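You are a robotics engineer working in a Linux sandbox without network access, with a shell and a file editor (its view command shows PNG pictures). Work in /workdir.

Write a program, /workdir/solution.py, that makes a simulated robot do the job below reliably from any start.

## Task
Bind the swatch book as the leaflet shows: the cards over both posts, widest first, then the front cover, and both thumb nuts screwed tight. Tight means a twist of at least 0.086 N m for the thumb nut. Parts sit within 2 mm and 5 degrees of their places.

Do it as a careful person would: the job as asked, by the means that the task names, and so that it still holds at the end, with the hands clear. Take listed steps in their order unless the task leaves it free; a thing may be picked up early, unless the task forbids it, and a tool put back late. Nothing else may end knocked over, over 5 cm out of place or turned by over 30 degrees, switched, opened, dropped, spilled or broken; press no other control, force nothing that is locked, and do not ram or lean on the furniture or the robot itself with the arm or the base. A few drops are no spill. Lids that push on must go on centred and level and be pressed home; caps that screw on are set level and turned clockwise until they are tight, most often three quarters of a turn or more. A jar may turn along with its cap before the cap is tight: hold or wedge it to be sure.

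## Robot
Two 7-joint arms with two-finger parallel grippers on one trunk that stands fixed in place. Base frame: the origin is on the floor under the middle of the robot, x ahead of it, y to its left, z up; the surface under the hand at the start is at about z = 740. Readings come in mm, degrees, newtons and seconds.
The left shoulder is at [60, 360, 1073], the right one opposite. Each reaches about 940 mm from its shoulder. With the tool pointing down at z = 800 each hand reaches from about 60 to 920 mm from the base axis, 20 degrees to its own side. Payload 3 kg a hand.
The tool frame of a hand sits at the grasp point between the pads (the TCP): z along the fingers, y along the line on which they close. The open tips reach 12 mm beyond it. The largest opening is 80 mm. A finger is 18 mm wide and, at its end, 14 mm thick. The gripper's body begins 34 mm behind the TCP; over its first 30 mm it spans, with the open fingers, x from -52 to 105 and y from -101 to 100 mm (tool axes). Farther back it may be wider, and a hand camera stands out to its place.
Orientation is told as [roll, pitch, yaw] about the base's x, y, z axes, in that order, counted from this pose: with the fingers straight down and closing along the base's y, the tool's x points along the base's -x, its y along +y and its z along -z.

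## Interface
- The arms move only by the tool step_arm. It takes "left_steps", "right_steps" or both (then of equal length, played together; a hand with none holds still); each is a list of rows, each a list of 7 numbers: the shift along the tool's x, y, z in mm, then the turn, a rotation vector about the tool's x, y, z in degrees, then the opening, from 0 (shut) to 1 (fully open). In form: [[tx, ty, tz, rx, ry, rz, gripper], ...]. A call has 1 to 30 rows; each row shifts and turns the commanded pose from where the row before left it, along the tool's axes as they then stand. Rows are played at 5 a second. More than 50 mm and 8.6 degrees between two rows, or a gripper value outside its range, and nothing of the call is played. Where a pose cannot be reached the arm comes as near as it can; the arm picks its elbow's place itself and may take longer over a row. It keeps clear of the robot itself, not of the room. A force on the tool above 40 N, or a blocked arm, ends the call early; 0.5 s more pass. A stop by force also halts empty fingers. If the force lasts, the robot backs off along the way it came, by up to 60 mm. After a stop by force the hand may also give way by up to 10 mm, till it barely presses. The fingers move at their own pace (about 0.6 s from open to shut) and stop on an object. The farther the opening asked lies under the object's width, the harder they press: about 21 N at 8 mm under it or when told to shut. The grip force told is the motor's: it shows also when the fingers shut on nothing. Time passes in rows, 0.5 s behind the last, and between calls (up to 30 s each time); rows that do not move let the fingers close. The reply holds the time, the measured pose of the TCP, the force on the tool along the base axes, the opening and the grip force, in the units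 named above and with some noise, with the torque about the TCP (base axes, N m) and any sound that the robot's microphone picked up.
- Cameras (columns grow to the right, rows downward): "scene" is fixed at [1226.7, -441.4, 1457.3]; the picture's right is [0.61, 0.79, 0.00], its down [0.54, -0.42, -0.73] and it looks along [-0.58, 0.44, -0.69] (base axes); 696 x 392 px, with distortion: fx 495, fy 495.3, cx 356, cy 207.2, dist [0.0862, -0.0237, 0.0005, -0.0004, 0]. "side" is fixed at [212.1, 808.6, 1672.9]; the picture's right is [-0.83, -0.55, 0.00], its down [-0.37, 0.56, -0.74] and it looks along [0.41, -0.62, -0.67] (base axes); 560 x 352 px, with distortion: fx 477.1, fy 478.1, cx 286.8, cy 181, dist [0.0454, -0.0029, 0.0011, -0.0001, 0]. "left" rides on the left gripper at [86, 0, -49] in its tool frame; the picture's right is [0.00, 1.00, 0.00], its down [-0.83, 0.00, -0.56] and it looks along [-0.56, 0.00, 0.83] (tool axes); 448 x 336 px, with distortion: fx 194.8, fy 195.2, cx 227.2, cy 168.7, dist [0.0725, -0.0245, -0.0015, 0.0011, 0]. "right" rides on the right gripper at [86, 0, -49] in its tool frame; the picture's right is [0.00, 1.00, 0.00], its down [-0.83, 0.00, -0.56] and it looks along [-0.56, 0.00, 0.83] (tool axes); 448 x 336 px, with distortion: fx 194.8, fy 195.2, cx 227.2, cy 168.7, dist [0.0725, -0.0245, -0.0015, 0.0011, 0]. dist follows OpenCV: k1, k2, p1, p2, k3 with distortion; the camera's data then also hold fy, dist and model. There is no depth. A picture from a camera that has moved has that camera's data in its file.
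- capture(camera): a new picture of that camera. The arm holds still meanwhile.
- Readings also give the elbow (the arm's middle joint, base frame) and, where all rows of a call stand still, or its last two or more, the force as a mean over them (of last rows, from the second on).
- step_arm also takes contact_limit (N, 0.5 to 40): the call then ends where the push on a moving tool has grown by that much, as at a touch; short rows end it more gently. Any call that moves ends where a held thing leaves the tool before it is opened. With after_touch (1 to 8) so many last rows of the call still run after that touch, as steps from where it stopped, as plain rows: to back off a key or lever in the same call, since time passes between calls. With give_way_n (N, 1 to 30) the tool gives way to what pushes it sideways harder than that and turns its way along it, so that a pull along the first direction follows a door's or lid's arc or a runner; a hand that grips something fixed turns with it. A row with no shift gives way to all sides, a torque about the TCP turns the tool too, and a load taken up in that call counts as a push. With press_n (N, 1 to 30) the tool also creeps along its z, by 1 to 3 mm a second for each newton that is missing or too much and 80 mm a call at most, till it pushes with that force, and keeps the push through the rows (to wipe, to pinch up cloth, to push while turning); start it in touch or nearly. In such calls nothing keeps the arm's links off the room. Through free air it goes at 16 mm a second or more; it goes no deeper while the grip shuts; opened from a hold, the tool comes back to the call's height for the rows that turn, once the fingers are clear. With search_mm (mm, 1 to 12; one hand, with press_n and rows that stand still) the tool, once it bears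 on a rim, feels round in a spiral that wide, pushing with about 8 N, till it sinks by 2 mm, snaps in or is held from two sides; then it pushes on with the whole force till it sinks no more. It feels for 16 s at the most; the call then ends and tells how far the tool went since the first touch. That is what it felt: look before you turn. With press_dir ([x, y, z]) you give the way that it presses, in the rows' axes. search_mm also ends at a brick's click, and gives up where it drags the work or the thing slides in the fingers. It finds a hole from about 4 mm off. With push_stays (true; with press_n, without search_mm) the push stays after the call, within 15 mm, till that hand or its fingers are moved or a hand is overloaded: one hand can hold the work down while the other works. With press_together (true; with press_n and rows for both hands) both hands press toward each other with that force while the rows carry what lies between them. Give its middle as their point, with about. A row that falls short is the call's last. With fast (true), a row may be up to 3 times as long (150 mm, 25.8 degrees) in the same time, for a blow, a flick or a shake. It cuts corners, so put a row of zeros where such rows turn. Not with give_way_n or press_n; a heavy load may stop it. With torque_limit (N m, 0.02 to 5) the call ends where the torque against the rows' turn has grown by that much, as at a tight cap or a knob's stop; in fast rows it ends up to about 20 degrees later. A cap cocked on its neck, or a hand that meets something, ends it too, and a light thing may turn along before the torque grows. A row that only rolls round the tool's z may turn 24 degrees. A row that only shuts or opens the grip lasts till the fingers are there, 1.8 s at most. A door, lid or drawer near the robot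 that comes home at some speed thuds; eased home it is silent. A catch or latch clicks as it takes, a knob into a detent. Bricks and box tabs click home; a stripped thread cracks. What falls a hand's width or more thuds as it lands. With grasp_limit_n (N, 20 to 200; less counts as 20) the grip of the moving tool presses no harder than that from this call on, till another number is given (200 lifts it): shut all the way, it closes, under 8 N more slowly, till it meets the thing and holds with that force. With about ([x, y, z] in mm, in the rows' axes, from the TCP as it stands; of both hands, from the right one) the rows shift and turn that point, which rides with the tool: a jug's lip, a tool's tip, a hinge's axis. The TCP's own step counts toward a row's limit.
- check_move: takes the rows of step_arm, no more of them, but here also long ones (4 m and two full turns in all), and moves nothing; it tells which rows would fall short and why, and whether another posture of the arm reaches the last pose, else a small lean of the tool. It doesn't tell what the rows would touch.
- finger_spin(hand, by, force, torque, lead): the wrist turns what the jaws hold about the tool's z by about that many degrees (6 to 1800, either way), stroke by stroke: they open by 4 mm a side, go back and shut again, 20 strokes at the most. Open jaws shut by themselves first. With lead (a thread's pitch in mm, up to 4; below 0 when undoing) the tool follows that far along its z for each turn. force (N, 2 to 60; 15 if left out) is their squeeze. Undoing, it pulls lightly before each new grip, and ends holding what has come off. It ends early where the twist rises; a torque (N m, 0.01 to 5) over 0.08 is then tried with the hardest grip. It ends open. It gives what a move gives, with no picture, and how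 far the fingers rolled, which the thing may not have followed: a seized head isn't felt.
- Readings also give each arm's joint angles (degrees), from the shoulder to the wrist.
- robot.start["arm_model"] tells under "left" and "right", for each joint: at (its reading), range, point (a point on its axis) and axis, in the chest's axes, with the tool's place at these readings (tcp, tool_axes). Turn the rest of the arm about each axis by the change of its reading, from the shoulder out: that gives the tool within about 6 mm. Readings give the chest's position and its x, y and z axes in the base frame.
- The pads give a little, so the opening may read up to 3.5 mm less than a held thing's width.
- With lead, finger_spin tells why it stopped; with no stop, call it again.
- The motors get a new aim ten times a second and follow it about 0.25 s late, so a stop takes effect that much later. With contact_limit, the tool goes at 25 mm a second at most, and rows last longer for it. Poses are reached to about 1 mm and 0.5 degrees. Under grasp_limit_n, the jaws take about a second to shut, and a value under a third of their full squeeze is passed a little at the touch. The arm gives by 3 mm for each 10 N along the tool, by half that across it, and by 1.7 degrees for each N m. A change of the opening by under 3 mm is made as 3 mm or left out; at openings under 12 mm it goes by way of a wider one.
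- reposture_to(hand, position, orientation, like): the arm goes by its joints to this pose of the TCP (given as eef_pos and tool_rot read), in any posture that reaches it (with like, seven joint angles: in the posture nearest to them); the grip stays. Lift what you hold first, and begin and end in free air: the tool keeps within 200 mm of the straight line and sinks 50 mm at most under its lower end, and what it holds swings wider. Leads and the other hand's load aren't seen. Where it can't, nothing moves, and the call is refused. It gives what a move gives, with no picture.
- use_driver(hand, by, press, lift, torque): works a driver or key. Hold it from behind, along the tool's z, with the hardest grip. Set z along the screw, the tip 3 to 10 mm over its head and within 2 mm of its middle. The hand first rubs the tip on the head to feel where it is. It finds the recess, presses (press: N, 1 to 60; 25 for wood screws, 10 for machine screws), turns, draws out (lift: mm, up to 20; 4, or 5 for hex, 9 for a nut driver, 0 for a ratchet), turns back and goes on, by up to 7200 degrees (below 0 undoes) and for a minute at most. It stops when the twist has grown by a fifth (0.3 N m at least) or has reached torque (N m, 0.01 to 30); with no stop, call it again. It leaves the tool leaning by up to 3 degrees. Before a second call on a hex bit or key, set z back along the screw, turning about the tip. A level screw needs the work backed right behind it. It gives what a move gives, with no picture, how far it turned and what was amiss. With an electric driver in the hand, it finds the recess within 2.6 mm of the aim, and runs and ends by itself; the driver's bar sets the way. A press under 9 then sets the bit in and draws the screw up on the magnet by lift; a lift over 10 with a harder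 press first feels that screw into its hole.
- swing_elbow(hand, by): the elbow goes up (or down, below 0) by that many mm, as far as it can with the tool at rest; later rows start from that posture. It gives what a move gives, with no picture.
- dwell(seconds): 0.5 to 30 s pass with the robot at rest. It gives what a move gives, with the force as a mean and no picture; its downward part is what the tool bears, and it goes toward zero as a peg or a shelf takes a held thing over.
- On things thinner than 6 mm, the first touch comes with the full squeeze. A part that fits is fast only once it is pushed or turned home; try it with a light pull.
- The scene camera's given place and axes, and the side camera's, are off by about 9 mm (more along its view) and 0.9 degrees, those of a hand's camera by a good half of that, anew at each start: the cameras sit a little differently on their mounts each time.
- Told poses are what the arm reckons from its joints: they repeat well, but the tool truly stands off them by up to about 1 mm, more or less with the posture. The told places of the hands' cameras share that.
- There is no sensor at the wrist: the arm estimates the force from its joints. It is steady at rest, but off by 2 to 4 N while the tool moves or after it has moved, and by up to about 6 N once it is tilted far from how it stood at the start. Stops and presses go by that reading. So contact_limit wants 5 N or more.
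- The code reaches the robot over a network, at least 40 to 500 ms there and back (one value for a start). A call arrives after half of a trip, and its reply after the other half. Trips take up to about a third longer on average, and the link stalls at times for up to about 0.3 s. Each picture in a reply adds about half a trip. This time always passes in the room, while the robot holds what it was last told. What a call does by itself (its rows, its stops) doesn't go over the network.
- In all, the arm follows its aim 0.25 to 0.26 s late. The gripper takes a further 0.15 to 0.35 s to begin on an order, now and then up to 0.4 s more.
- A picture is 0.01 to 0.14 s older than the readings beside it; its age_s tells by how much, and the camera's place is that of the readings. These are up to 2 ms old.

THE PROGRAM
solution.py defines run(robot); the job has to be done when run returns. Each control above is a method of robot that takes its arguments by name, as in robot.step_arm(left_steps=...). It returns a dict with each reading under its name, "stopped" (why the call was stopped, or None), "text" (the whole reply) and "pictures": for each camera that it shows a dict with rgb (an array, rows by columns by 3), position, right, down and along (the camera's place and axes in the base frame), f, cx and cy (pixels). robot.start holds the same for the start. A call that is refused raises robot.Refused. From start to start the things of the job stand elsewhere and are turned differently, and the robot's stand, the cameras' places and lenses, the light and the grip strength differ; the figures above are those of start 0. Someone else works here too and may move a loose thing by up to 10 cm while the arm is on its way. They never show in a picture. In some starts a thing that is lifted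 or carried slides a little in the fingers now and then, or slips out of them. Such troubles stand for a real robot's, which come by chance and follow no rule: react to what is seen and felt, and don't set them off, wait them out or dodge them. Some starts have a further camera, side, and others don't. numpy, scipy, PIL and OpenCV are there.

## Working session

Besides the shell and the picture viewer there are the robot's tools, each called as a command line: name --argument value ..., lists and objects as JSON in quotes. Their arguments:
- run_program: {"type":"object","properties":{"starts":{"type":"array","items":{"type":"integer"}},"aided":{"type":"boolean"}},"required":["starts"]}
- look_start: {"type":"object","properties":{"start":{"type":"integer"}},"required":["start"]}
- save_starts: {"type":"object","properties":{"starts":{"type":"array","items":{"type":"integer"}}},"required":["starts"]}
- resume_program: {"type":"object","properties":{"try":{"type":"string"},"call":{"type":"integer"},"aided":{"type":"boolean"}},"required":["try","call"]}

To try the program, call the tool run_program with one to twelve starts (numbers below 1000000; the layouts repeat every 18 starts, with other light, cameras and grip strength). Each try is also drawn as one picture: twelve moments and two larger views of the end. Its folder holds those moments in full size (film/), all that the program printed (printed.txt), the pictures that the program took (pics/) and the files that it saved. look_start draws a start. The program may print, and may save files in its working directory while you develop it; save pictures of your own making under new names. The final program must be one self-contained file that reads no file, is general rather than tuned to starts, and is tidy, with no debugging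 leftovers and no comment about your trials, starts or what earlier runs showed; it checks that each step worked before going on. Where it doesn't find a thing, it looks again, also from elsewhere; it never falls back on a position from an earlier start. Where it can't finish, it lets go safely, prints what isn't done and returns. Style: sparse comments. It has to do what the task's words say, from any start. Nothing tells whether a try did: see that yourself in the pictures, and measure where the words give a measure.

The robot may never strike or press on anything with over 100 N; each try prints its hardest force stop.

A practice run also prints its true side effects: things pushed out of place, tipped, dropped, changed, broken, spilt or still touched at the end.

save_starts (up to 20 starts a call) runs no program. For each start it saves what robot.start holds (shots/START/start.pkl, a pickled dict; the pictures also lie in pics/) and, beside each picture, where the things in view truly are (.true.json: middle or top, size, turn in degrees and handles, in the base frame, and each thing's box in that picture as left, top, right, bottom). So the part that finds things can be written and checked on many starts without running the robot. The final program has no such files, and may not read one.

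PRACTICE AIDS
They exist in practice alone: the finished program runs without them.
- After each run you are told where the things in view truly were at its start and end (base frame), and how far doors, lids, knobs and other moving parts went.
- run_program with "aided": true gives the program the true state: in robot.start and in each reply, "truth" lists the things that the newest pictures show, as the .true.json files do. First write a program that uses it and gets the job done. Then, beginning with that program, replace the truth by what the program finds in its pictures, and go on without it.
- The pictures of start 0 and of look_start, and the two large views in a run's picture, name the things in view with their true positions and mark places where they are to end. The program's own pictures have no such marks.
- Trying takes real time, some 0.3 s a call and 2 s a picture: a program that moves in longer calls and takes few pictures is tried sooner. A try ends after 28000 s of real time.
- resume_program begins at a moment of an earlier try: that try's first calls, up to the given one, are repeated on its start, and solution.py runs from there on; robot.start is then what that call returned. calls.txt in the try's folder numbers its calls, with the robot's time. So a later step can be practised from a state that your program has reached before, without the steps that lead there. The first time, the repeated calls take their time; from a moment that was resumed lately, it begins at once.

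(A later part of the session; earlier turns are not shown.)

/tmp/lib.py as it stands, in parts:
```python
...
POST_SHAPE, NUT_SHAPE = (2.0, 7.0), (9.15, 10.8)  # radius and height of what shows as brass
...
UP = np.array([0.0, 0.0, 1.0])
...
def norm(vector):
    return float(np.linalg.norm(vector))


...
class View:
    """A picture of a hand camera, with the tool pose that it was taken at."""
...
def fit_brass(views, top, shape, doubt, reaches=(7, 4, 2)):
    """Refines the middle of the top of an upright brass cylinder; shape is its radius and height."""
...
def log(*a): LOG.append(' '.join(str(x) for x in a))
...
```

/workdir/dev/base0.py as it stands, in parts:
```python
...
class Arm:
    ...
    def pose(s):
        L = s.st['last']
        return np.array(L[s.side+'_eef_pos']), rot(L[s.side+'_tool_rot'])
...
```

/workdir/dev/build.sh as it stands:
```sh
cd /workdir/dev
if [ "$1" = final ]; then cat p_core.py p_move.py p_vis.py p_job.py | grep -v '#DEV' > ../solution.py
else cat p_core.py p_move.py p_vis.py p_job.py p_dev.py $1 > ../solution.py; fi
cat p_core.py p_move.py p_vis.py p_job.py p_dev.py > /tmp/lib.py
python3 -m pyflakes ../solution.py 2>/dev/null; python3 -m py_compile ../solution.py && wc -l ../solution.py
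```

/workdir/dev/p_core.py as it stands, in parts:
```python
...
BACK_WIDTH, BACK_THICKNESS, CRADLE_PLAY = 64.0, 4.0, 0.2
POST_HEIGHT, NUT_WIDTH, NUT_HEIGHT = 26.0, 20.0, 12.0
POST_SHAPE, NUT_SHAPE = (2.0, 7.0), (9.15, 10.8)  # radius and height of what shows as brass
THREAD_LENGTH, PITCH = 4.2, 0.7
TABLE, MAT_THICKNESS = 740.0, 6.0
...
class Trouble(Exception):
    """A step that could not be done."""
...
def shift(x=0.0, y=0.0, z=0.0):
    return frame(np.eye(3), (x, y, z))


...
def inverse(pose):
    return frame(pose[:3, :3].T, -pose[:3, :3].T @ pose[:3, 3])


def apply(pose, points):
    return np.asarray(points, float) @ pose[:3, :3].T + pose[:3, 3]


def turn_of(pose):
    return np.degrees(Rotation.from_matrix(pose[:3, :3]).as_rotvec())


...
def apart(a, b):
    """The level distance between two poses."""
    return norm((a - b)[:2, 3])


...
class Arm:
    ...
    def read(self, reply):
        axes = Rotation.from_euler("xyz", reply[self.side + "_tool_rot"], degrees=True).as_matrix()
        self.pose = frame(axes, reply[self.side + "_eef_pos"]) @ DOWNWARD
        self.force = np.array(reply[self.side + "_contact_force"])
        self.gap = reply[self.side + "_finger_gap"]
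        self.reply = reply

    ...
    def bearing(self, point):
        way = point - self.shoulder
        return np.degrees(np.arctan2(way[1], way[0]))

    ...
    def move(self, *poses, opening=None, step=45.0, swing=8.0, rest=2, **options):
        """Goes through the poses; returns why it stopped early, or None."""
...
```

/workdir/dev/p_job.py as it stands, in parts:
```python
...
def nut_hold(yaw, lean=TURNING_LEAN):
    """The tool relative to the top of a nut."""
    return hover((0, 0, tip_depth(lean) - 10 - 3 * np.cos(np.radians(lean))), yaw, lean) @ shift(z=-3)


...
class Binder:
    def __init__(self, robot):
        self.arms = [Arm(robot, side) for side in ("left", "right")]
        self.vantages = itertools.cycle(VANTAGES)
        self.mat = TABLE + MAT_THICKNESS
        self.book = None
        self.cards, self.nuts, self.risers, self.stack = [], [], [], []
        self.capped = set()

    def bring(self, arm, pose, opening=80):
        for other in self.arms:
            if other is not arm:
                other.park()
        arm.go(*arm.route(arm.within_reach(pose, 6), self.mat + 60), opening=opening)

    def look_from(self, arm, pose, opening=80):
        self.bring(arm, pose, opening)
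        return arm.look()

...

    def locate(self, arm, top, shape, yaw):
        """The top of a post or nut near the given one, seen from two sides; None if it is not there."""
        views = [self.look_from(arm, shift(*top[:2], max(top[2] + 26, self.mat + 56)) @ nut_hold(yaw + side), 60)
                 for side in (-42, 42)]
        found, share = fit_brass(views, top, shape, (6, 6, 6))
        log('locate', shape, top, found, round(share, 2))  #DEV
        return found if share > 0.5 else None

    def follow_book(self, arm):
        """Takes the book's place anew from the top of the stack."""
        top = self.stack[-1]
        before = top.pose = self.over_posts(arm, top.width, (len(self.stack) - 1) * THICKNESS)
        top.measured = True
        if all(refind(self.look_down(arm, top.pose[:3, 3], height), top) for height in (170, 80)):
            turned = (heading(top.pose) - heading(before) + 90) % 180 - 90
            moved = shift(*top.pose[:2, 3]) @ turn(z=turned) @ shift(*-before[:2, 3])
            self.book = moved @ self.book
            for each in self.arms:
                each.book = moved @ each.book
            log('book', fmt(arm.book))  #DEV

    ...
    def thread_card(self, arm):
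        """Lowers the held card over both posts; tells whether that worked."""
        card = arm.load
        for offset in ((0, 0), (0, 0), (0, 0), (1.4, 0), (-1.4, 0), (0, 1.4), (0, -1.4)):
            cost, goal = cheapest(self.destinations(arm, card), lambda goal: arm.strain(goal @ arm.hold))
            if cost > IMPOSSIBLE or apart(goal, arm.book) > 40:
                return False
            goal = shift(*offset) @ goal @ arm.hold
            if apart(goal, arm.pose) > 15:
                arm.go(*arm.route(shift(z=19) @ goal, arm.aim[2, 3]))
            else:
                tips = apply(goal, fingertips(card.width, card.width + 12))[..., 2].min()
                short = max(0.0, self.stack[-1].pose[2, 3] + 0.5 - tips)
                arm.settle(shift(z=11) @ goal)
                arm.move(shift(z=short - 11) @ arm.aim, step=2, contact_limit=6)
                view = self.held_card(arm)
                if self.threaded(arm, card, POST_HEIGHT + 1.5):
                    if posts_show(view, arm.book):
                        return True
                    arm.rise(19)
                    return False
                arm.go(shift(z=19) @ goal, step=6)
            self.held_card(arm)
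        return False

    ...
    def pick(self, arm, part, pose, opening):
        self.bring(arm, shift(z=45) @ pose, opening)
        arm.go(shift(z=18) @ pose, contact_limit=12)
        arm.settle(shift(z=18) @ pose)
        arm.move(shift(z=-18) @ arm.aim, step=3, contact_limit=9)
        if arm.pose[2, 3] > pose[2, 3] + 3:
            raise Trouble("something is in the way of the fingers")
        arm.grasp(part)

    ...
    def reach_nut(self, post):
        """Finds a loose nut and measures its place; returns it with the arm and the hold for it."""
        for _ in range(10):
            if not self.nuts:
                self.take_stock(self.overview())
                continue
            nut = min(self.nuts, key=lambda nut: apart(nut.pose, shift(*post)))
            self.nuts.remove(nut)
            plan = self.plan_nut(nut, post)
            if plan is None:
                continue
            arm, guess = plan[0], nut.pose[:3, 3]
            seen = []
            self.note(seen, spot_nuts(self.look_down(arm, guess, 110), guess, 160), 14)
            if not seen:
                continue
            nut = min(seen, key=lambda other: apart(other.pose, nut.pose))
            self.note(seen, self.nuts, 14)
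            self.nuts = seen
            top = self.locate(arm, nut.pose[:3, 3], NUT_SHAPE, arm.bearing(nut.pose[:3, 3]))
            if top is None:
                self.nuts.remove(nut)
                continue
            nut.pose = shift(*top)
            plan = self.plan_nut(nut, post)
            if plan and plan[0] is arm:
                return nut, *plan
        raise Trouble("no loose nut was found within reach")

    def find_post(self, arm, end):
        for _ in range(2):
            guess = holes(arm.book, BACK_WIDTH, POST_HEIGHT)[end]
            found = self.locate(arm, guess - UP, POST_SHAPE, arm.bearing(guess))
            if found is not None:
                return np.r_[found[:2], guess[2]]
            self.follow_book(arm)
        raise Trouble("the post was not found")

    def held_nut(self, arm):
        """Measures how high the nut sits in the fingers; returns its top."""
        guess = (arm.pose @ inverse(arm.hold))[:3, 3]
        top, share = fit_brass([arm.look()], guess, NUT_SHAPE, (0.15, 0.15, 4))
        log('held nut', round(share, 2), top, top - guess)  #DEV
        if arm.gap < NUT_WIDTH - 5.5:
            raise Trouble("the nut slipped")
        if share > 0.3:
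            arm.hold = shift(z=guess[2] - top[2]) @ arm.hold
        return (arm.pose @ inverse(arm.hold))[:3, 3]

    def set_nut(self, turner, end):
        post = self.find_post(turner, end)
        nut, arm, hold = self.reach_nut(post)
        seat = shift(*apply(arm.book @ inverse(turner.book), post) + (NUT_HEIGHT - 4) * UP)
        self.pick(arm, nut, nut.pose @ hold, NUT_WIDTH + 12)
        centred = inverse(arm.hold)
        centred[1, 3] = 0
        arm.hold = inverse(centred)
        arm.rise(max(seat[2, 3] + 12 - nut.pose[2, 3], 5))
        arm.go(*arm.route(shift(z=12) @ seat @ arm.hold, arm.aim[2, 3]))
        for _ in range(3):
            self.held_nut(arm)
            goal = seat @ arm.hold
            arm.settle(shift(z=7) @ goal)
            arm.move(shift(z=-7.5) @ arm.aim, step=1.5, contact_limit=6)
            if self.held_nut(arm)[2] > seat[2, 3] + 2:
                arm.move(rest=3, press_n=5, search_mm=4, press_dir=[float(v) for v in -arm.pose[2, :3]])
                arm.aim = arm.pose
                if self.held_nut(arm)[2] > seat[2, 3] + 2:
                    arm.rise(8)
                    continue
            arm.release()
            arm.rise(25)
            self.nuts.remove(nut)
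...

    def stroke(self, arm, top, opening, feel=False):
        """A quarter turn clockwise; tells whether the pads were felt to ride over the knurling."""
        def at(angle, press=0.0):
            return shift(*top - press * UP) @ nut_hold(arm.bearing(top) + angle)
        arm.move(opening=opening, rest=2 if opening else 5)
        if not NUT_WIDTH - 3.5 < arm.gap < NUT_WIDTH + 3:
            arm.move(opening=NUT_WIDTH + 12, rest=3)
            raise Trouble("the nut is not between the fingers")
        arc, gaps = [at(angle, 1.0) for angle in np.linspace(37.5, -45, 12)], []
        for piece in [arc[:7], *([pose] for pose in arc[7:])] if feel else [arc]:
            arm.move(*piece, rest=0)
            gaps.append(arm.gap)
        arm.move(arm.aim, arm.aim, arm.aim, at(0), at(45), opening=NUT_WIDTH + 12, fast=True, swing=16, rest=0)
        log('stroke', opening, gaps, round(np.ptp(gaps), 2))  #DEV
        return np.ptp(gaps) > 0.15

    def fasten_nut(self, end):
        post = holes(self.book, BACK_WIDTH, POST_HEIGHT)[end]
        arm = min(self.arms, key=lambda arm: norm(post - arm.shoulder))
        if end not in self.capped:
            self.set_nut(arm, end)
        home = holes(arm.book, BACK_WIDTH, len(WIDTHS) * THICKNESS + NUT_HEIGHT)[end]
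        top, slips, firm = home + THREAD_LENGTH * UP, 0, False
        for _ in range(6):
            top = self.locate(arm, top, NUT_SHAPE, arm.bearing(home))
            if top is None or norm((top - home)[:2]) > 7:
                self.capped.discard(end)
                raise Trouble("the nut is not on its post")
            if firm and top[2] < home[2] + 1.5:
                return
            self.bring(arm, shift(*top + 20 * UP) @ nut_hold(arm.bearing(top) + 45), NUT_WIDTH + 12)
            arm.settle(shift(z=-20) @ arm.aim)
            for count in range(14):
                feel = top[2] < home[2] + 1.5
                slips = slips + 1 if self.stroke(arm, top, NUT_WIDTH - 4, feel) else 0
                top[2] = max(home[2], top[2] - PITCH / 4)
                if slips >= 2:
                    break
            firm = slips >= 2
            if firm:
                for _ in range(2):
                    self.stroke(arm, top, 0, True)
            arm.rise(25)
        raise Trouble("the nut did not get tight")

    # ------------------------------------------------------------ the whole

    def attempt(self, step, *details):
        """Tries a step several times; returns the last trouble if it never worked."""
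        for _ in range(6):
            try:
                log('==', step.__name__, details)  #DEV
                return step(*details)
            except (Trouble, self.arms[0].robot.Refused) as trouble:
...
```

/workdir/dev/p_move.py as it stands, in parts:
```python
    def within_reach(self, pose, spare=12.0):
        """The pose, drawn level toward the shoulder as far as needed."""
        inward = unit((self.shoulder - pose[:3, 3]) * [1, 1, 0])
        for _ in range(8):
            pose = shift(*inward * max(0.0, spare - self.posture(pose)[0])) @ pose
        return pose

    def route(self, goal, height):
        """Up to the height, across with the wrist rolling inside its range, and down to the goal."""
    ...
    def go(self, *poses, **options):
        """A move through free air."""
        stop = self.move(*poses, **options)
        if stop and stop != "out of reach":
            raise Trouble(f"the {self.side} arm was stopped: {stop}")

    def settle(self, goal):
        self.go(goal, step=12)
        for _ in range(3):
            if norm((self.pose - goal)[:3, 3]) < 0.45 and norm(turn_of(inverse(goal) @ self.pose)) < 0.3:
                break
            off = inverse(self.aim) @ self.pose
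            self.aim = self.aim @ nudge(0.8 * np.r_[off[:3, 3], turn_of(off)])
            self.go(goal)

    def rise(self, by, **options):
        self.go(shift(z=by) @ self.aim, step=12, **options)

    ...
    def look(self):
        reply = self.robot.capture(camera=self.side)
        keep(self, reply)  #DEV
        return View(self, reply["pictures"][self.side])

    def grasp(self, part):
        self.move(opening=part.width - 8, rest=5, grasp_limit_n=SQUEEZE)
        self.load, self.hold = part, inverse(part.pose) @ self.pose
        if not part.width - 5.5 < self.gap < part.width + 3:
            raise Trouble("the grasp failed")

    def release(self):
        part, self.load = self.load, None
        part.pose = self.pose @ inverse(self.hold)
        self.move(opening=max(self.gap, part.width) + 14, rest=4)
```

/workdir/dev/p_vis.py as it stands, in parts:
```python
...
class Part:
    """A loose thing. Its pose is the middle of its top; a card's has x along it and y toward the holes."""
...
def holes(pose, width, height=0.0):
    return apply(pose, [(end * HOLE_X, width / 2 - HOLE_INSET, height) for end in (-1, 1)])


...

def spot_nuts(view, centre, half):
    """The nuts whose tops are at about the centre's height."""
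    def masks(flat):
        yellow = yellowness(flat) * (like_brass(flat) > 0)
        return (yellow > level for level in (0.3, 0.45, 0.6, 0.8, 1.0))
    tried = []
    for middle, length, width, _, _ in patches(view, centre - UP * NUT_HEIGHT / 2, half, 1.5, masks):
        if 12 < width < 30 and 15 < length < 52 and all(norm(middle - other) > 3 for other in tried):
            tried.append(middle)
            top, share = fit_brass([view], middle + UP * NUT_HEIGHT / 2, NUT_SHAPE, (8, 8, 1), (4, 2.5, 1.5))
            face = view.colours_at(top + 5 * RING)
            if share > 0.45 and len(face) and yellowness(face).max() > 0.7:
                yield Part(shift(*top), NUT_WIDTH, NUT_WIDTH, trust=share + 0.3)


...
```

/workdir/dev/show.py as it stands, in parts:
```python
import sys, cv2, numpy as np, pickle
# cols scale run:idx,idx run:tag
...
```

```bash
cd /workdir/runs/011_start3; sed -n 243,300p log.txt | cut -c1-210; cd /workdir; python3 dev/show.py 4 1 011_start3:40,41,42,43,44,45,46,47
```

```text
plan nut 18.0 left [0.0 0.0 2.2 h-24.0 r0.0 p-0.0]
   . l 321.2 [625.2, 42.3, 804.9] [0.0, -0.1, -24.0] e [-0.3  0.2 -0.5] F [3.0, -1.1, -0.8] g 32.3 0.0
   . l 323.5 [625.2, 42.8, 778.8] [0.0, -0.2, -24.0] e [-0.3  0.7  0.4] F [3.3, 1.2, -0.9] g 32.3 0.0
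   . l 324.8 [625.2, 42.8, 778.8] [0.0, -0.2, -24.0] e [-0.3  0.7  0.4] F [3.2, 1.0, -0.7] g 32.3 0.1
   . l 326.2 [625.4, 42.8, 777.7] [0.0, -0.2, -24.0] e [-0.1  0.7 -0.7] F [3.0, 1.2, -0.6] g 32.3 0.1
   . l 327.5 [625.7, 41.8, 778.9] [-0.3, 0.3, -24.0] e [ 0.2 -0.3  0.5] F [2.9, 0.0, 0.6] g 32.3 0.1
   . l 328.9 [625.4, 41.8, 777.7] [0.0, -0.2, -24.0] e [-0.1 -0.3 -0.7] F [3.8, -0.1, -0.2] g 32.3 0.1
   . l 331.3 [624.9, 41.5, 760.2] [0.0, -0.2, -24.0] e [-0.6 -0.6 -0.2] F [2.2, 0.7, -0.4] g 32.3 0.0
   . l 333.6 [625.0, 41.5, 760.3] [0.0, -0.2, -24.0] e [-0.5 -0.6 -0.1] F [2.2, 0.5, -0.2] g 19.4 19.7
   . l 335.6 [625.3, 42.5, 797.8] [0.0, -0.2, -24.0] e [-0.2  0.4 -0.4] F [0.5, 2.8, 0.8] g 19.4 20.1
   . l 338.5 [760.1, 48.3, 798.2] [0.0, -0.2, -24.0] e [-0.4 -0.1  0.1] F [1.9, 2.3, -1.8] g 18.4 19.9
# 45 held_nut
held nut 0.21 [760.26  48.22 798.01] [ 0.   -0.    1.91]
   . l 340.2 [760.1, 47.9, 793.7] [0.0, -0.2, -24.0] e [-0.4 -0.5  0.6] F [1.6, -0.7, 1.7] g 18.4 20.4
   . l 341.5 [760.1, 47.9, 793.7] [0.0, -0.2, -24.0] e [-0.4 -0.5  0.6] F [1.6, -1.3, 2.1] g 18.4 19.1
   . l 342.9 [760.5, 48.0, 793.7] [-0.1, -0.2, -24.0] e [-0.  -0.4  0.6] F [-0.9, -1.7, 4.3] g 18.4 19.4
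   . l 344.2 [760.7, 48.0, 793.7] [-0.1, -0.2, -24.0] e [ 0.2 -0.4  0.6] F [-0.6, -1.7, 4.1] g 18.4 20.5
   . l 345.8 [760.7, 47.9, 793.3] [0.0, -0.2, -24.0] e [ 0.2 -0.5  7.7] F [1.7, -2.1, -0.6] g 18.4 20.0 stopped in row 4 (left hand): the force on the tool changed by as much as was asked; the commanded pose no
# 46 held_nut
held nut 0.26 [760.87  47.83 794.84] [ 0.   -0.    3.64]
   . l 350.7 [759.8, 48.0, 793.4] [0.2, -0.8, -24.4] e [-0.9  0.1  0.1] F [4.5, -0.8, -0.8] g 18.4 19.7 the left tool went since the first touch: [-0.9, 0.0, 0.1] stopped in row 3 (left hand): it sank and bears
# 47 held_nut
held nut 0.26 [759.99  47.92 795.02] [0.   0.   3.72]
   . l 352.4 [759.5, 48.1, 801.1] [0.4, -0.8, -24.4] e [-0.3  0.1 -0.3] F [1.7, 1.3, -2.2] g 18.4 19.7
# 48 held_nut
held nut 0.3 [759.69  48.03 802.66] [ 0.   -0.    3.66]
   . l 354.4 [760.8, 48.0, 793.2] [0.1, -0.5, -23.9] e [ 0.3 -0.4  3.8] F [-0.4, 2.4, 5.3] g 18.4 20.2
   . l 355.8 [760.8, 48.0, 793.1] [-0.1, -0.3, -23.9] e [ 0.3 -0.4  3.7] F [-0.3, 1.8, 8.0] g 18.4 20.3
   . l 357.1 [760.9, 48.0, 793.0] [-0.2, -0.3, -23.9] e [ 0.4 -0.4  3.6] F [-2.9, 3.0, 12.9] g 18.4 20.2
   . l 358.5 [761.0, 48.0, 792.9] [-0.1, -0.1, -24.4] e [ 0.5 -0.4  3.5] F [-5.4, 2.0, 17.7] g 18.4 19.7
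   . l 360.1 [760.6, 48.1, 793.1] [-0.1, -0.4, -24.4] e [ 0.1 -0.3 11.2] F [0.6, -1.8, 1.9] g 18.4 20.1 stopped in row 4 (left hand): the force on the tool changed by as much as was asked; the commanded pose no
# 49 held_nut
held nut 0.22 [760.76  48.03 794.73] [-0.   -0.    0.07]
   . l 366.9 [761.7, 48.0, 793.6] [-0.2, 0.2, -24.9] e [ 1.1 -0.1  0.5] F [1.7, 1.6, 0.4] g 18.4 20.0 the left tool went since the first touch: [1.3, 0.0, 0.4] stopped in row 3 (left hand): it sank and bears ag
# 50 held_nut
held nut 0.22 [761.88  47.93 795.23] [0.   0.   0.07]
   . l 368.8 [761.6, 48.1, 800.1] [-0.1, 0.2, -24.9] e [-0.1  0.1 -1.5] F [3.7, 0.6, -1.8] g 18.4 20.0
# 51 held_nut
held nut 0.3 [761.77  48.02 801.64] [-0.   -0.01 -0.02]
   . l 370.7 [762.2, 48.0, 796.6] [0.2, -0.5, -24.0] e [ 1.7 -0.4  7.2] F [-0.6, 3.4, 12.9] g 18.4 20.2
   . l 372.1 [761.5, 47.7, 796.0] [0.2, -0.7, -24.0] e [ 1.  -0.7  6.6] F [-3.3, 3.3, 19.9] g 18.4 20.1
   . l 373.4 [761.5, 47.4, 795.7] [0.1, -0.8, -24.0] e [ 1.  -1.   6.3] F [-4.7, 3.5, 26.7] g 18.4 19.8
   . l 374.8 [762.0, 47.2, 795.6] [0.1, -0.4, -24.1] e [ 1.5 -1.2  6.2] F [-4.5, 3.9, 33.1] g 18.4 19.8
   . l 376.4 [763.5, 47.3, 796.3] [0.2, -0.7, -24.1] e [ 3.  -1.1 14.4] F [0.7, 1.6, 4.5] g 18.4 20.1 stops so far: 1, the hardest at 40 N stopped in row 4 (left hand): the force on the tool passed its limit at
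# 52 held_nut
held nut 0.17 [763.64  47.22 795.59] [-0.01 -0.01 -2.25]
   . l 382.4 [762.9, 48.5, 796.7] [-0.2, -0.8, -23.7] e [-0.6  1.2  0.4] F [2.7, 0.3, 0.2] g 18.4 19.8 the left tool went since the first touch: [-1.0, 1.6, 0.3] stops so far: 1, the hardest at 40 N stopped in 
# 53 held_nut
held nut 0.21 [763.05  48.44 795.58] [-0.   -0.   -2.66]
   . l 384.1 [763.0, 49.0, 804.0] [-0.1, -0.7, -23.7] e [ 0.1  0.5 -0.7] F [2.3, 1.2, -2.2] g 18.4 20.0 stops so far: 1, the hardest at 40 N
TROUBLE the nut did not go onto the post
   . l 386.0 [762.8, 48.4, 796.6] [-0.2, -0.7, -23.7] e [-0.1 -0.1 51.5] F [4.8, -0.2, 0.4] g 18.4 20.1 stops so far: 1, the hardest at 40 N stopped in row 6 (left hand): the force on the tool changed by as muc
   . l 388.0 [762.8, 48.4, 796.6] [-0.2, -0.7, -23.7] e [0. 0. 0.] F [4.7, -0.1, 0.7] g 34.4 0.0 stops so far: 1, the hardest at 40 N
   . l 389.7 [763.0, 48.6, 825.7] [-0.2, -0.7, -23.7] e [ 0.2  0.2 -0.3] F [2.0, 0.5, -0.8] g 34.4 0.0 stops so far: 1, the hardest at 40 N
== fasten_nut (0,)
   . l 393.2 [759.9, 49.5, 806.2] [0.0, -16.2, -65.9] e [0.1 0.9 0.1] F [3.9, -0.2, 1.2] g 60.5 0.0 stops so far: 1, the hardest at 40 N
# 54 locate
   . l 397.6 [759.4, 47.8, 805.8] [-0.2, -15.8, 17.9] e [ 0.1  0.2 -0.3] F [1.9, 1.3, 1.1] g 60.5 0.0 stops so far: 1, the hardest at 40 N
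```

View /tmp/m.png

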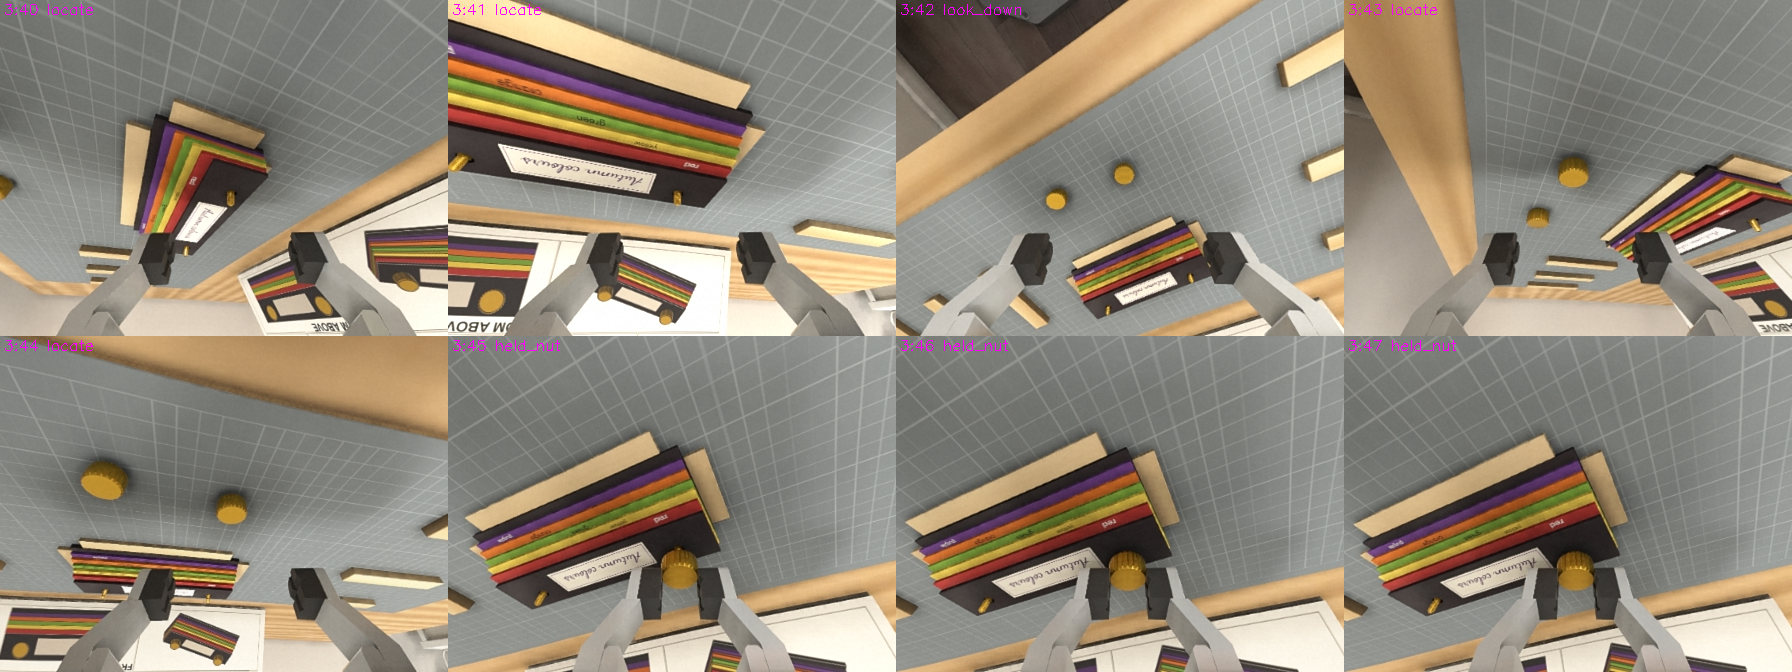

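```bash
cd /workdir/dev; cat > t_run.py <<'E'
import sys; sys.path.insert(0,'/tmp')
from lib import *
import copy
def load(run):
    st,D=pickle.load(open(f'/workdir/runs/{run}/data.pkl','rb'))
    class A: pass
    for d in D:
        a=A(); a.pose=d['pose']; a.gap=d['gap']; a.mount,a.balance,a.book=d['cal']; d['view']=View(a,d['pic'])
    return st,D
def near(d,p,kind):
    ts=[t for t in d['truth'] or [] if any(k in t['name'] for k in kind)]
    return min(ts,key=lambda t:norm((t['centre']-p)[:2])) if ts else None
E
cat > /tmp/a.py <<'E'
import sys; sys.path.insert(0,'/workdir/dev')
from t_run import *
st,D=load('011_start3')
for i in range(45,55):
    d=D[i]; v=d['view']; g=v.tool[:3,3]-[0,0,2.2]; t=near(d,g,('nut',)); b=near(d,g,('back',))
    r=[fit_brass([v],g-k*UP,NUT_SHAPE,(.3,.3,4),(5,3,2)) for k in (0,3,6,9)]
    print(i,t['centre'],t['tilt'],b['centre'],b['tilt'],[(round(float(p[2]),1),round(float(s),2)) for p,s in r])
E
python3 /tmp/a.py
```

```text
45 [760.0, 48.0, 782.0] 2 [740.0, -5.0, 761.0] 0 [(798.1, 0.21), (787.7, 0.68), (787.7, 0.7), (787.7, 0.71)]
46 [760.0, 47.0, 778.0] 0 [740.0, -5.0, 761.0] 0 [(795.0, 0.35), (783.7, 0.83), (783.7, 0.83), (783.7, 0.83)]
47 [760.0, 47.0, 778.0] 0 [740.0, -5.0, 761.0] 0 [(795.2, 0.26), (784.0, 0.8), (783.9, 0.83), (783.9, 0.87)]
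48 [759.0, 47.0, 786.0] 1 [740.0, -5.0, 768.0] 1 [(802.8, 0.3), (791.7, 0.9), (791.7, 0.9), (791.7, 0.9)]
49 [760.0, 47.0, 778.0] 0 [740.0, -5.0, 761.0] 0 [(794.8, 0.26), (783.6, 0.9), (783.6, 0.9), (783.6, 0.9)]
50 [761.0, 47.0, 778.0] 2 [741.0, -5.0, 762.0] 2 [(795.4, 0.3), (783.7, 0.9), (783.7, 0.9), (783.7, 0.9)]
51 [761.0, 48.0, 785.0] 1 [741.0, -4.0, 768.0] 1 [(801.8, 0.3), (790.2, 0.87), (790.2, 0.87), (790.2, 0.87)]
52 [764.0, 47.0, 781.0] 2 [744.0, -5.0, 763.0] 2 [(795.7, 0.21), (786.9, 0.9), (786.9, 0.9), (786.8, 0.9)]
53 [763.0, 48.0, 781.0] 3 [745.0, -5.0, 764.0] 3 [(795.7, 0.21), (787.3, 0.86), (787.3, 0.83), (787.2, 0.87)]
54 [764.0, 47.0, 782.0] 0 [746.0, -5.0, 764.0] 0 [(804.0, 0.0), (798.4, 0.06), (798.3, 0.06), (798.2, 0.06)]
```

```bash
cd /workdir/dev
python3 - <<'E'
p='/workdir/dev/p_move.py'; s=open(p).read()
a=s.index("    def settle("); b=s.index("    def rise(")
s=s[:a]+'''    def settle(self, goal):
        """Goes to the goal and takes out most of the level error that remains."""
        self.go(goal, contact_limit=12)
        for _ in range(2):
            if apart(self.pose, goal) > 0.5:
                self.aim = shift(*np.clip(0.7 * (self.pose - goal)[:2, 3], -1.5, 1.5)) @ goal
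                self.go(goal)

'''+s[b:]
open(p,'w').write(s)
p='/workdir/dev/p_job.py'; s=open(p).read()
s=s.replace('''        arm.go(*arm.route(arm.within_reach(pose, 6), self.mat + 60), opening=opening)
''','''        pose = arm.within_reach(pose, 6)
        arm.go(*arm.route(pose, self.mat + 60), opening=opening)
        if norm((arm.pose - pose)[:3, 3]) > 2 or norm(turn_of(inverse(pose) @ arm.pose)) > 0.8:
            arm.aim = arm.pose
            arm.go(pose)
''')
a=s.index("    def locate("); b=s.index("    def follow_book(")
s=s[:a]+'''    def side_views(self, arm, top):
        above = shift(*top[:2], max(top[2] + 26, self.mat + 56))
        return [self.look_from(arm, above @ nut_hold(arm.bearing(top) + side), 60) for side in (-42, 42)]

'''+s[b:]
s=s.replace('''        arm.go(shift(z=18) @ pose, contact_limit=12)
''','')
s=s.replace("shift(z=19) @ goal","shift(z=22) @ goal").replace("arm.rise(19)","arm.rise(22)")
s=s.replace("top = self.locate(arm, nut.pose[:3, 3], NUT_SHAPE, arm.bearing(nut.pose[:3, 3]))","top = fit_nut(self.side_views(arm, nut.pose[:3, 3]), nut.pose[:3, 3], 6, (0, -6, 8, 20))")
a=s.index("    def find_post("); b=s.index("    def stroke(")
s=s[:a]+'''    def held_nut(self, arm):
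        """Measures how deep the nut sits in the fingers; returns its top."""
        guess = (arm.pose @ inverse(arm.hold))[:3, 3]
        top = fit_nut([arm.look()], guess, 0.15, (0, -4, -8, 3), 0.42)
        if arm.gap < NUT_WIDTH - 5.5:
            raise Trouble("the nut slipped")
        if top is not None:
            arm.hold = shift(z=guess[2] - top[2]) @ arm.hold
        return (arm.pose @ inverse(arm.hold))[:3, 3]

    def seat_nut(self, arm, height):
        """Feels for the post until the held nut has sunk to that height, and lets go: a seated nut would lift the book."""
        for radius in (3, 5):
            if self.held_nut(arm)[2] > height + 2:
                arm.move(rest=3, press_n=5, search_mm=radius, press_dir=(-arm.pose[2, :3]).tolist())
                arm.aim = arm.pose
            else:
                break
        arm.release()
        arm.rise(25)

    def set_nut(self, turner, post):
        nut, arm, hold = self.reach_nut(post)
        seat = shift(*apply(arm.book @ inverse(turner.book), post) + (NUT_HEIGHT - NUT_SINK) * UP)
        self.pick(arm, nut, nut.pose @ hold, NUT_WIDTH + 12)
        arm.rise(max(seat[2, 3] + 19 - nut.pose[2, 3], 5))
        arm.go(*arm.route(shift(z=19) @ seat @ arm.hold, arm.aim[2, 3]))
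        self.held_nut(arm)
        arm.settle(shift(z=10) @ seat @ arm.hold)
        arm.move(shift(z=-10.5) @ arm.aim, step=1.5, contact_limit=6)
        self.seat_nut(arm, seat[2, 3])
        self.nuts.remove(nut)

'''+s[b:]
a=s.index("    def fasten_nut("); b=s.index("    # ------------------------------------------------------------ the whole")
s=s[:a]+'''    def turn_nut(self, arm, top, lowest):
        """Turns the nut lightly till the pads slip on it, then firmly; tells whether it came to that."""
        start = shift(*top) @ nut_hold(arm.bearing(top) + 45)
        self.bring(arm, shift(z=25) @ start, NUT_WIDTH + 12)
        arm.settle(start)
        slips = 0
        for count in range(16):
            now = np.r_[top[:2], max(lowest, top[2] - count * PITCH / 4)]
            slips = slips + 1 if self.stroke(arm, now, NUT_WIDTH - 4, feel=now[2] < lowest + 1.5) else 0
            if slips == 2:
                self.stroke(arm, now, 0, True)
                self.stroke(arm, now, 0, True)
                break
        arm.rise(25)
        return slips == 2

    def fasten_nut(self, end):
        arm = min(self.arms, key=lambda arm: norm(holes(self.book, BACK_WIDTH)[end] - arm.shoulder))
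        tight = False
        for _ in range(7):
            post = holes(arm.book, BACK_WIDTH, POST_HEIGHT)[end]
            seated, lowest = post[2] + NUT_HEIGHT - NUT_SINK, self.stack[-1].pose[2, 3] + NUT_HEIGHT
            views = self.side_views(arm, post + 4 * UP)
            top = fit_nut(views, post, 6, (8, 4, 12))
            if top is None:
                tip, share = fit_brass(views, post - UP, POST_SHAPE, (6, 6, 3))
                log('post', post, tip, round(share, 2))  #DEV
                if share > 0.5:
                    self.set_nut(arm, np.r_[tip[:2], post[2]])
                else:
                    self.follow_book(arm)
            elif top[2] > seated + 2.4:
                self.pick(arm, Part(shift(*top), NUT_WIDTH, NUT_WIDTH), shift(*top) @ nut_hold(arm.bearing(top)), 32)
                self.seat_nut(arm, seated)
            elif tight and top[2] < lowest + 1.6:
                return
            else:
                tight = self.turn_nut(arm, top, lowest)
        raise Trouble("the nut did not get tight")

'''+s[b:]
s=s.replace("        self.capped = set()\n","")
open(p,'w').write(s)
p='/workdir/dev/p_vis.py'; s=open(p).read()
s=s.replace('''def spot_nuts(''','''def fit_nut(views, top, doubt, heights, least=0.55):
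    """The top of a nut at about one of these heights over the given point, or None."""
    top, share = max((fit_brass(views, top + height * UP, NUT_SHAPE, (doubt, doubt, 5)) for height in heights),
                     key=lambda fit: fit[1])
    log('nut', top, round(share, 2))  #DEV
    return top if share > least else None


def spot_nuts(''')
open(p,'w').write(s)
p='/workdir/dev/p_core.py'; s=open(p).read()
s=s.replace("THREAD_LENGTH, PITCH = 4.2, 0.7","NUT_SINK, PITCH = 4.0, 0.7  # how far a nut drops over its post, and its thread")
open(p,'w').write(s)
p='/workdir/dev/p_move.py'; s=open(p).read()
s=s.replace('''        self.load, self.hold = part, inverse(part.pose) @ self.pose
''','''        in_hand = inverse(self.pose) @ part.pose
        in_hand[1, 3] = 0
        self.load, self.hold = part, inverse(in_hand)
''')
open(p,'w').write(s)
E
sh build.sh; grep -n 'capture' ../runs/011_start3/calls.txt | sed -n 39,42p
```

```text
1134 ../solution.py
154:154 286.8 s capture
157:157 290.7 s capture
160:160 299.1 s capture
162:162 303.5 s capture
```

run_program --starts '[3,0]' --aided true

```text
start 3: the program ran to its end; ended at 1041 s after 559 calls; force stops 0; side effects: none; picture: runs/012_start3/film.png
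truly, at the start (base frame, mm): purple swatch card middle [710.0, -255.0, 755.0], turned 0.0 degrees; orange swatch card middle [615.0, 245.0, 755.0], turned -90.0 degrees; green swatch card middle [805.0, 245.0, 755.0], turned -90.0 degrees; yellow swatch card middle [710.0, -345.0, 755.0], turned 0.0 degrees; red swatch card middle [710.0, -165.0, 755.0], turned 0.0 degrees; front cover middle [710.0, 245.0, 755.0], turned -90.0 degrees; thumb nut middle [625.0, 42.0, 752.0], turned -90.0 degrees; thumb nut middle [616.0, -31.0, 752.0], turned -131.0 degrees; swatch project board middle [710.0, -5.0, 747.0], turned -90.0 degrees; back cover middle [740.0, -5.0, 761.0], turned -90.0 degrees
truly, at the end (base frame, mm): purple swatch card middle [743.0, -6.0, 751.0], turned -89.0 degrees; orange swatch card middle [746.0, -7.0, 754.0], turned -90.0 degrees; green swatch card middle [748.0, -6.0, 757.0], turned -90.0 degrees; yellow swatch card middle [751.0, -6.0, 760.0], turned -90.0 degrees; red swatch card middle [753.0, -6.0, 763.0], turned -90.0 degrees; front cover middle [756.0, -6.0, 766.0], turned -90.0 degrees; thumb nut middle [760.0, 45.0, 774.0], turned -120.0 degrees; thumb nut middle [760.0, -59.0, 774.0], turned -163.0 degrees
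The swatch book is bound.

start 0: the program ran to its end; ended at 1014 s after 554 calls; force stops 0; side effects: none; picture: runs/012_start0/film.png
truly, at the start (base frame, mm): purple swatch card middle [760.0, -255.0, 755.0], turned 0.0 degrees; orange swatch card middle [665.0, 245.0, 755.0], turned -90.0 degrees; green swatch card middle [855.0, 245.0, 755.0], turned -90.0 degrees; yellow swatch card middle [760.0, -345.0, 755.0], turned 0.0 degrees; red swatch card middle [760.0, -165.0, 755.0], turned 0.0 degrees; front cover middle [760.0, 245.0, 755.0], turned -90.0 degrees; thumb nut middle [675.0, 42.0, 752.0], turned -90.0 degrees; thumb nut middle [675.0, -52.0, 752.0], turned -90.0 degrees; swatch project board middle [760.0, -5.0, 747.0], turned -90.0 degrees; back cover middle [790.0, -5.0, 761.0], turned -90.0 degrees
truly, at the end (base frame, mm): purple swatch card middle [794.0, -8.0, 751.0], turned -90.0 degrees; orange swatch card middle [796.0, -8.0, 754.0], turned -90.0 degrees; green swatch card middle [799.0, -8.0, 757.0], turned -90.0 degrees; yellow swatch card middle [801.0, -8.0, 760.0], turned -90.0 degrees; red swatch card middle [803.0, -8.0, 763.0], turned -90.0 degrees; front cover middle [807.0, -8.0, 766.0], turned -90.0 degrees; thumb nut middle [811.0, 44.0, 774.0], turned -117.0 degrees; thumb nut middle [811.0, -60.0, 774.0], turned -119.0 degrees
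trouble bind_card (32,) the left arm was stopped: stopped in row 8 (left hand): the held thing left the tool; the commanded pose is now the measured one
The swatch book is bound.
```

```bash
cd /workdir/runs/012_start0; grep -v '^   \.' log.txt | grep -v '^#' | sed -n '/bind_card (32/,$p' | grep -v 'stroke 16.0 \[[0-9.]*\]' | cut -c1-140; cd ../012_start3;  grep -v '^   \.' log.txt | grep -v '^#' | sed -n '/fasten/,$p' | grep -v 'stroke 16.0 \[[0-9.]*\]' | grep -v ' 0.0$' | cut -c1-140
```

```text
== bind_card (32,)
plan 5.8 left (14, 180, 35, 38, 0) [8. 8.] 0.1
refind 0.99 ('[760.0 244.9 756.4 h-89.8 r-0.1 p0.4]', np.float64(32.2))
plan 2.9 left (14, 180, 35, 38, 0) [8. 8.] 0.1
threaded? [[-45.9, 249.7, -13.4], [-45.9, 249.7, -14.2]]
held 1.0 [760.0 244.8 793.5 h-89.2 r-0.9 p0.2] slid [-0.1 -0.0 0.0 h0.5 r-0.8 p-0.2]
TROUBLE the left arm was stopped: stopped in row 8 (left hand): the held thing left the tool; the commanded pose is now the measured one
refind 0.6 None
== bind_card (32,)
plan 410.7 left (14, 0, 0, -30, 2.5) [-6.14 -7.53] 0.6
refind 0.6 None
refind 0.98 ('[788.3 96.5 762.2 h-91.2 r0.6 p-10.8]', 32)
plan 3.0 left (14, 180, 30, 38, 0) [8. 8.] 0.1
refind 0.93 ('[788.0 96.7 762.3 h-91.1 r0.6 p-10.1]', 32)
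plan 3.0 left (14, 180, 30, 38, 0) [8. 8.] 0.1
threaded? [[-16.7, 100.6, -17.1], [-19.1, 102.3, 1.3]]
held 0.97 [787.8 96.6 805.8 h-91.0 r0.6 p-10.3] slid [-0.4 -0.2 0.2 h0.1 r0.0 p-0.1]
held 0.99 [806.3 -5.4 793.7 h-89.6 r2.3 p0.1] slid [0.1 -0.0 -0.0 h-0.0 r0.5 p0.1]
held 0.86 [806.3 -5.1 774.1 h-89.6 r1.8 p0.2] slid [-0.0 0.0 0.2 h0.0 r-0.5 p0.1]
threaded? [[0.3, -0.2, -3.1], [0.5, -0.2, -3.4]]
refind 0.91 ('[806.5 -4.5 767.2 h-89.9 r0.3 p-0.2]', 32)
threaded? [[0.7, 0.3, -3.1], [0.4, 0.3, -2.8]]
== fasten_nut (0,)
nut [808.72  47.94 783.96] 0.08
post [809.71  47.17 776.  ] [809.53  47.69 774.63] 0.7
plan nut 19.3 left [-0.8 -0.3 4.1 h22.4 r0.0 p-16.0]
nut [675.49  41.78 757.9 ] 0.92
plan nut 19.4 left [-0.8 -0.3 4.1 h22.4 r0.0 p-16.0]
nut [810.18  47.89 803.16] 0.69
nut [810.15  47.22 783.92] 0.88
nut [810.07  47.53 783.67] 0.86
stroke 16.0 [19.2, 19.2, 19.2, 19.2, 19.2, 19.2] 0.0
stroke 16.0 [19.2, 19.2, 19.2, 19.2, 19.2, 19.2] 0.0
stroke 16.0 [19.2, 19.2, 19.2, 19.2, 19.2, 19.2] 0.0
nut [809.69  46.14 780.94] 0.8
stroke 16.0 [19.2, 19.2, 19.2, 19.2, 19.2, 19.2] 0.0
stroke 16.0 [19.2, 19.2, 19.2, 19.2, 19.2, 19.2] 0.0
stroke 16.0 [19.2, 19.2, 19.2, 19.2, 19.2, 19.2] 0.0
stroke 16.0 [19.2, 19.2, 19.2, 19.2, 19.2, 19.2] 0.0
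stroke 16.0 [19.2, 19.2, 19.2, 19.2, 19.2, 19.2] 0.0
stroke 16.0 [19.2, 19.2, 19.2, 19.2, 19.0, 19.0] 0.2
stroke 16.0 [19.2, 19.2, 19.2, 19.2, 19.2, 19.2] 0.0
stroke 16.0 [19.2, 19.2, 19.0, 19.2, 19.2, 19.2] 0.2
stroke 16.0 [19.6, 19.5, 19.5, 19.7, 19.6, 19.5] 0.2
stroke 0 [19.2, 19.0, 19.0, 19.3, 19.3, 19.0] 0.3
stroke 0 [19.3, 19.0, 19.0, 19.3, 19.3, 19.0] 0.3
nut [809.83  45.66 779.53] 0.8
== fasten_nut (1,)
nut [809.22 -58.85 783.08] 0.08
post [808.87 -57.98 776.  ] [808.79 -59.25 774.21] 0.53
plan nut 19.0 right [-0.4 -0.2 3.3 h21.9 r0.0 p-8.0]
nut [675.03 -52.76 757.75] 0.89
plan nut 19.1 right [-0.4 -0.2 3.3 h21.9 r0.0 p-8.0]
nut [808.85 -58.77 801.85] 0.81
nut [809.23 -58.88 783.97] 0.62
nut [809.35 -58.8  783.62] 0.77
stroke 16.0 [19.6, 19.7, 19.6, 19.7, 19.6, 19.7] 0.1
stroke 16.0 [19.7, 19.6, 19.6, 19.7, 19.7, 19.7] 0.1
stroke 16.0 [19.7, 19.7, 19.6, 19.6, 19.6, 19.7] 0.1
nut [810.32 -59.19 780.84] 0.75
stroke 16.0 [19.6, 19.6, 19.6, 19.6, 19.6, 19.6] 0.0
stroke 16.0 [19.7, 19.7, 19.6, 19.6, 19.6, 19.6] 0.1
stroke 16.0 [19.7, 19.7, 19.7, 19.7, 19.7, 19.7] 0.0
stroke 16.0 [19.7, 19.7, 19.7, 19.7, 19.7, 19.7] 0.0
stroke 16.0 [19.7, 19.6, 19.6, 19.7, 19.6, 19.6] 0.1
stroke 16.0 [19.6, 19.5, 19.5, 19.5, 19.2, 19.2] 0.4
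stroke 16.0 [19.2, 19.2, 19.2, 19.2, 19.2, 19.2] 0.0
stroke 16.0 [19.2, 19.2, 19.2, 19.2, 19.2, 19.2] 0.0
stroke 16.0 [19.2, 19.5, 19.7, 19.6, 19.2, 19.5] 0.5
stroke 16.0 [19.3, 19.5, 19.7, 19.6, 19.3, 19.5] 0.4
stroke 0 [19.0, 19.3, 19.2, 19.0, 19.0, 19.3] 0.3
stroke 0 [19.0, 19.3, 19.3, 19.0, 19.0, 19.3] 0.3
nut [810.76 -59.69 779.34] 0.73
== fasten_nut (0,)
nut [761.6   47.33 781.98] 0.09
post [760.17  47.72 775.99] [759.79  48.36 774.25] 0.69
plan nut 18.0 left [0.0 0.0 2.2 h-24.0 r0.0 p-0.0]
nut [625.65  42.39 757.88] 0.88
plan nut 18.0 left [0.0 0.0 2.2 h-24.0 r0.0 p-0.0]
nut [759.96  48.15 803.52] 0.93
nut [760.23  47.96 783.54] 0.89
nut [760.18  47.9  783.34] 0.82
nut [759.78  46.93 780.88] 0.79
stroke 16.0 [19.4, 19.0, 19.0, 19.4, 19.4, 19.0] 0.4
stroke 16.0 [19.4, 19.0, 19.0, 19.4, 19.4, 19.0] 0.4
stroke 0 [19.4, 19.0, 19.0, 19.4, 19.4, 19.0] 0.4
stroke 0 [19.4, 19.0, 19.0, 19.4, 19.4, 19.0] 0.4
nut [759.82  46.1  779.21] 0.78
== fasten_nut (1,)
nut [760.01 -57.38 782.78] 0.08
post [759.41 -57.17 775.99] [760.13 -57.7  773.17] 0.56
plan nut 18.0 right [0.0 0.0 2.2 h23.4 r0.0 p-0.0]
nut [615.91 -32.05 757.88] 0.88
plan nut 18.0 right [0.0 0.0 2.2 h23.4 r0.0 p-0.0]
nut [760.09 -57.77 802.06] 1.0
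nut [760.35 -57.89 786.3 ] 0.74
nut [760.64 -57.3  782.97] 0.96
nut [759.57 -57.86 783.33] 0.82
nut [759.86 -58.34 780.64] 0.82
stroke 16.0 [19.2, 19.0, 19.0, 19.4, 19.2, 19.0] 0.4
stroke 16.0 [19.4, 19.0, 19.0, 19.4, 19.4, 19.0] 0.4
stroke 0 [19.4, 19.0, 19.0, 19.2, 19.4, 19.0] 0.4
stroke 0 [19.4, 19.0, 19.0, 19.2, 19.4, 19.0] 0.4
nut [760.23 -58.78 779.29] 0.8
```

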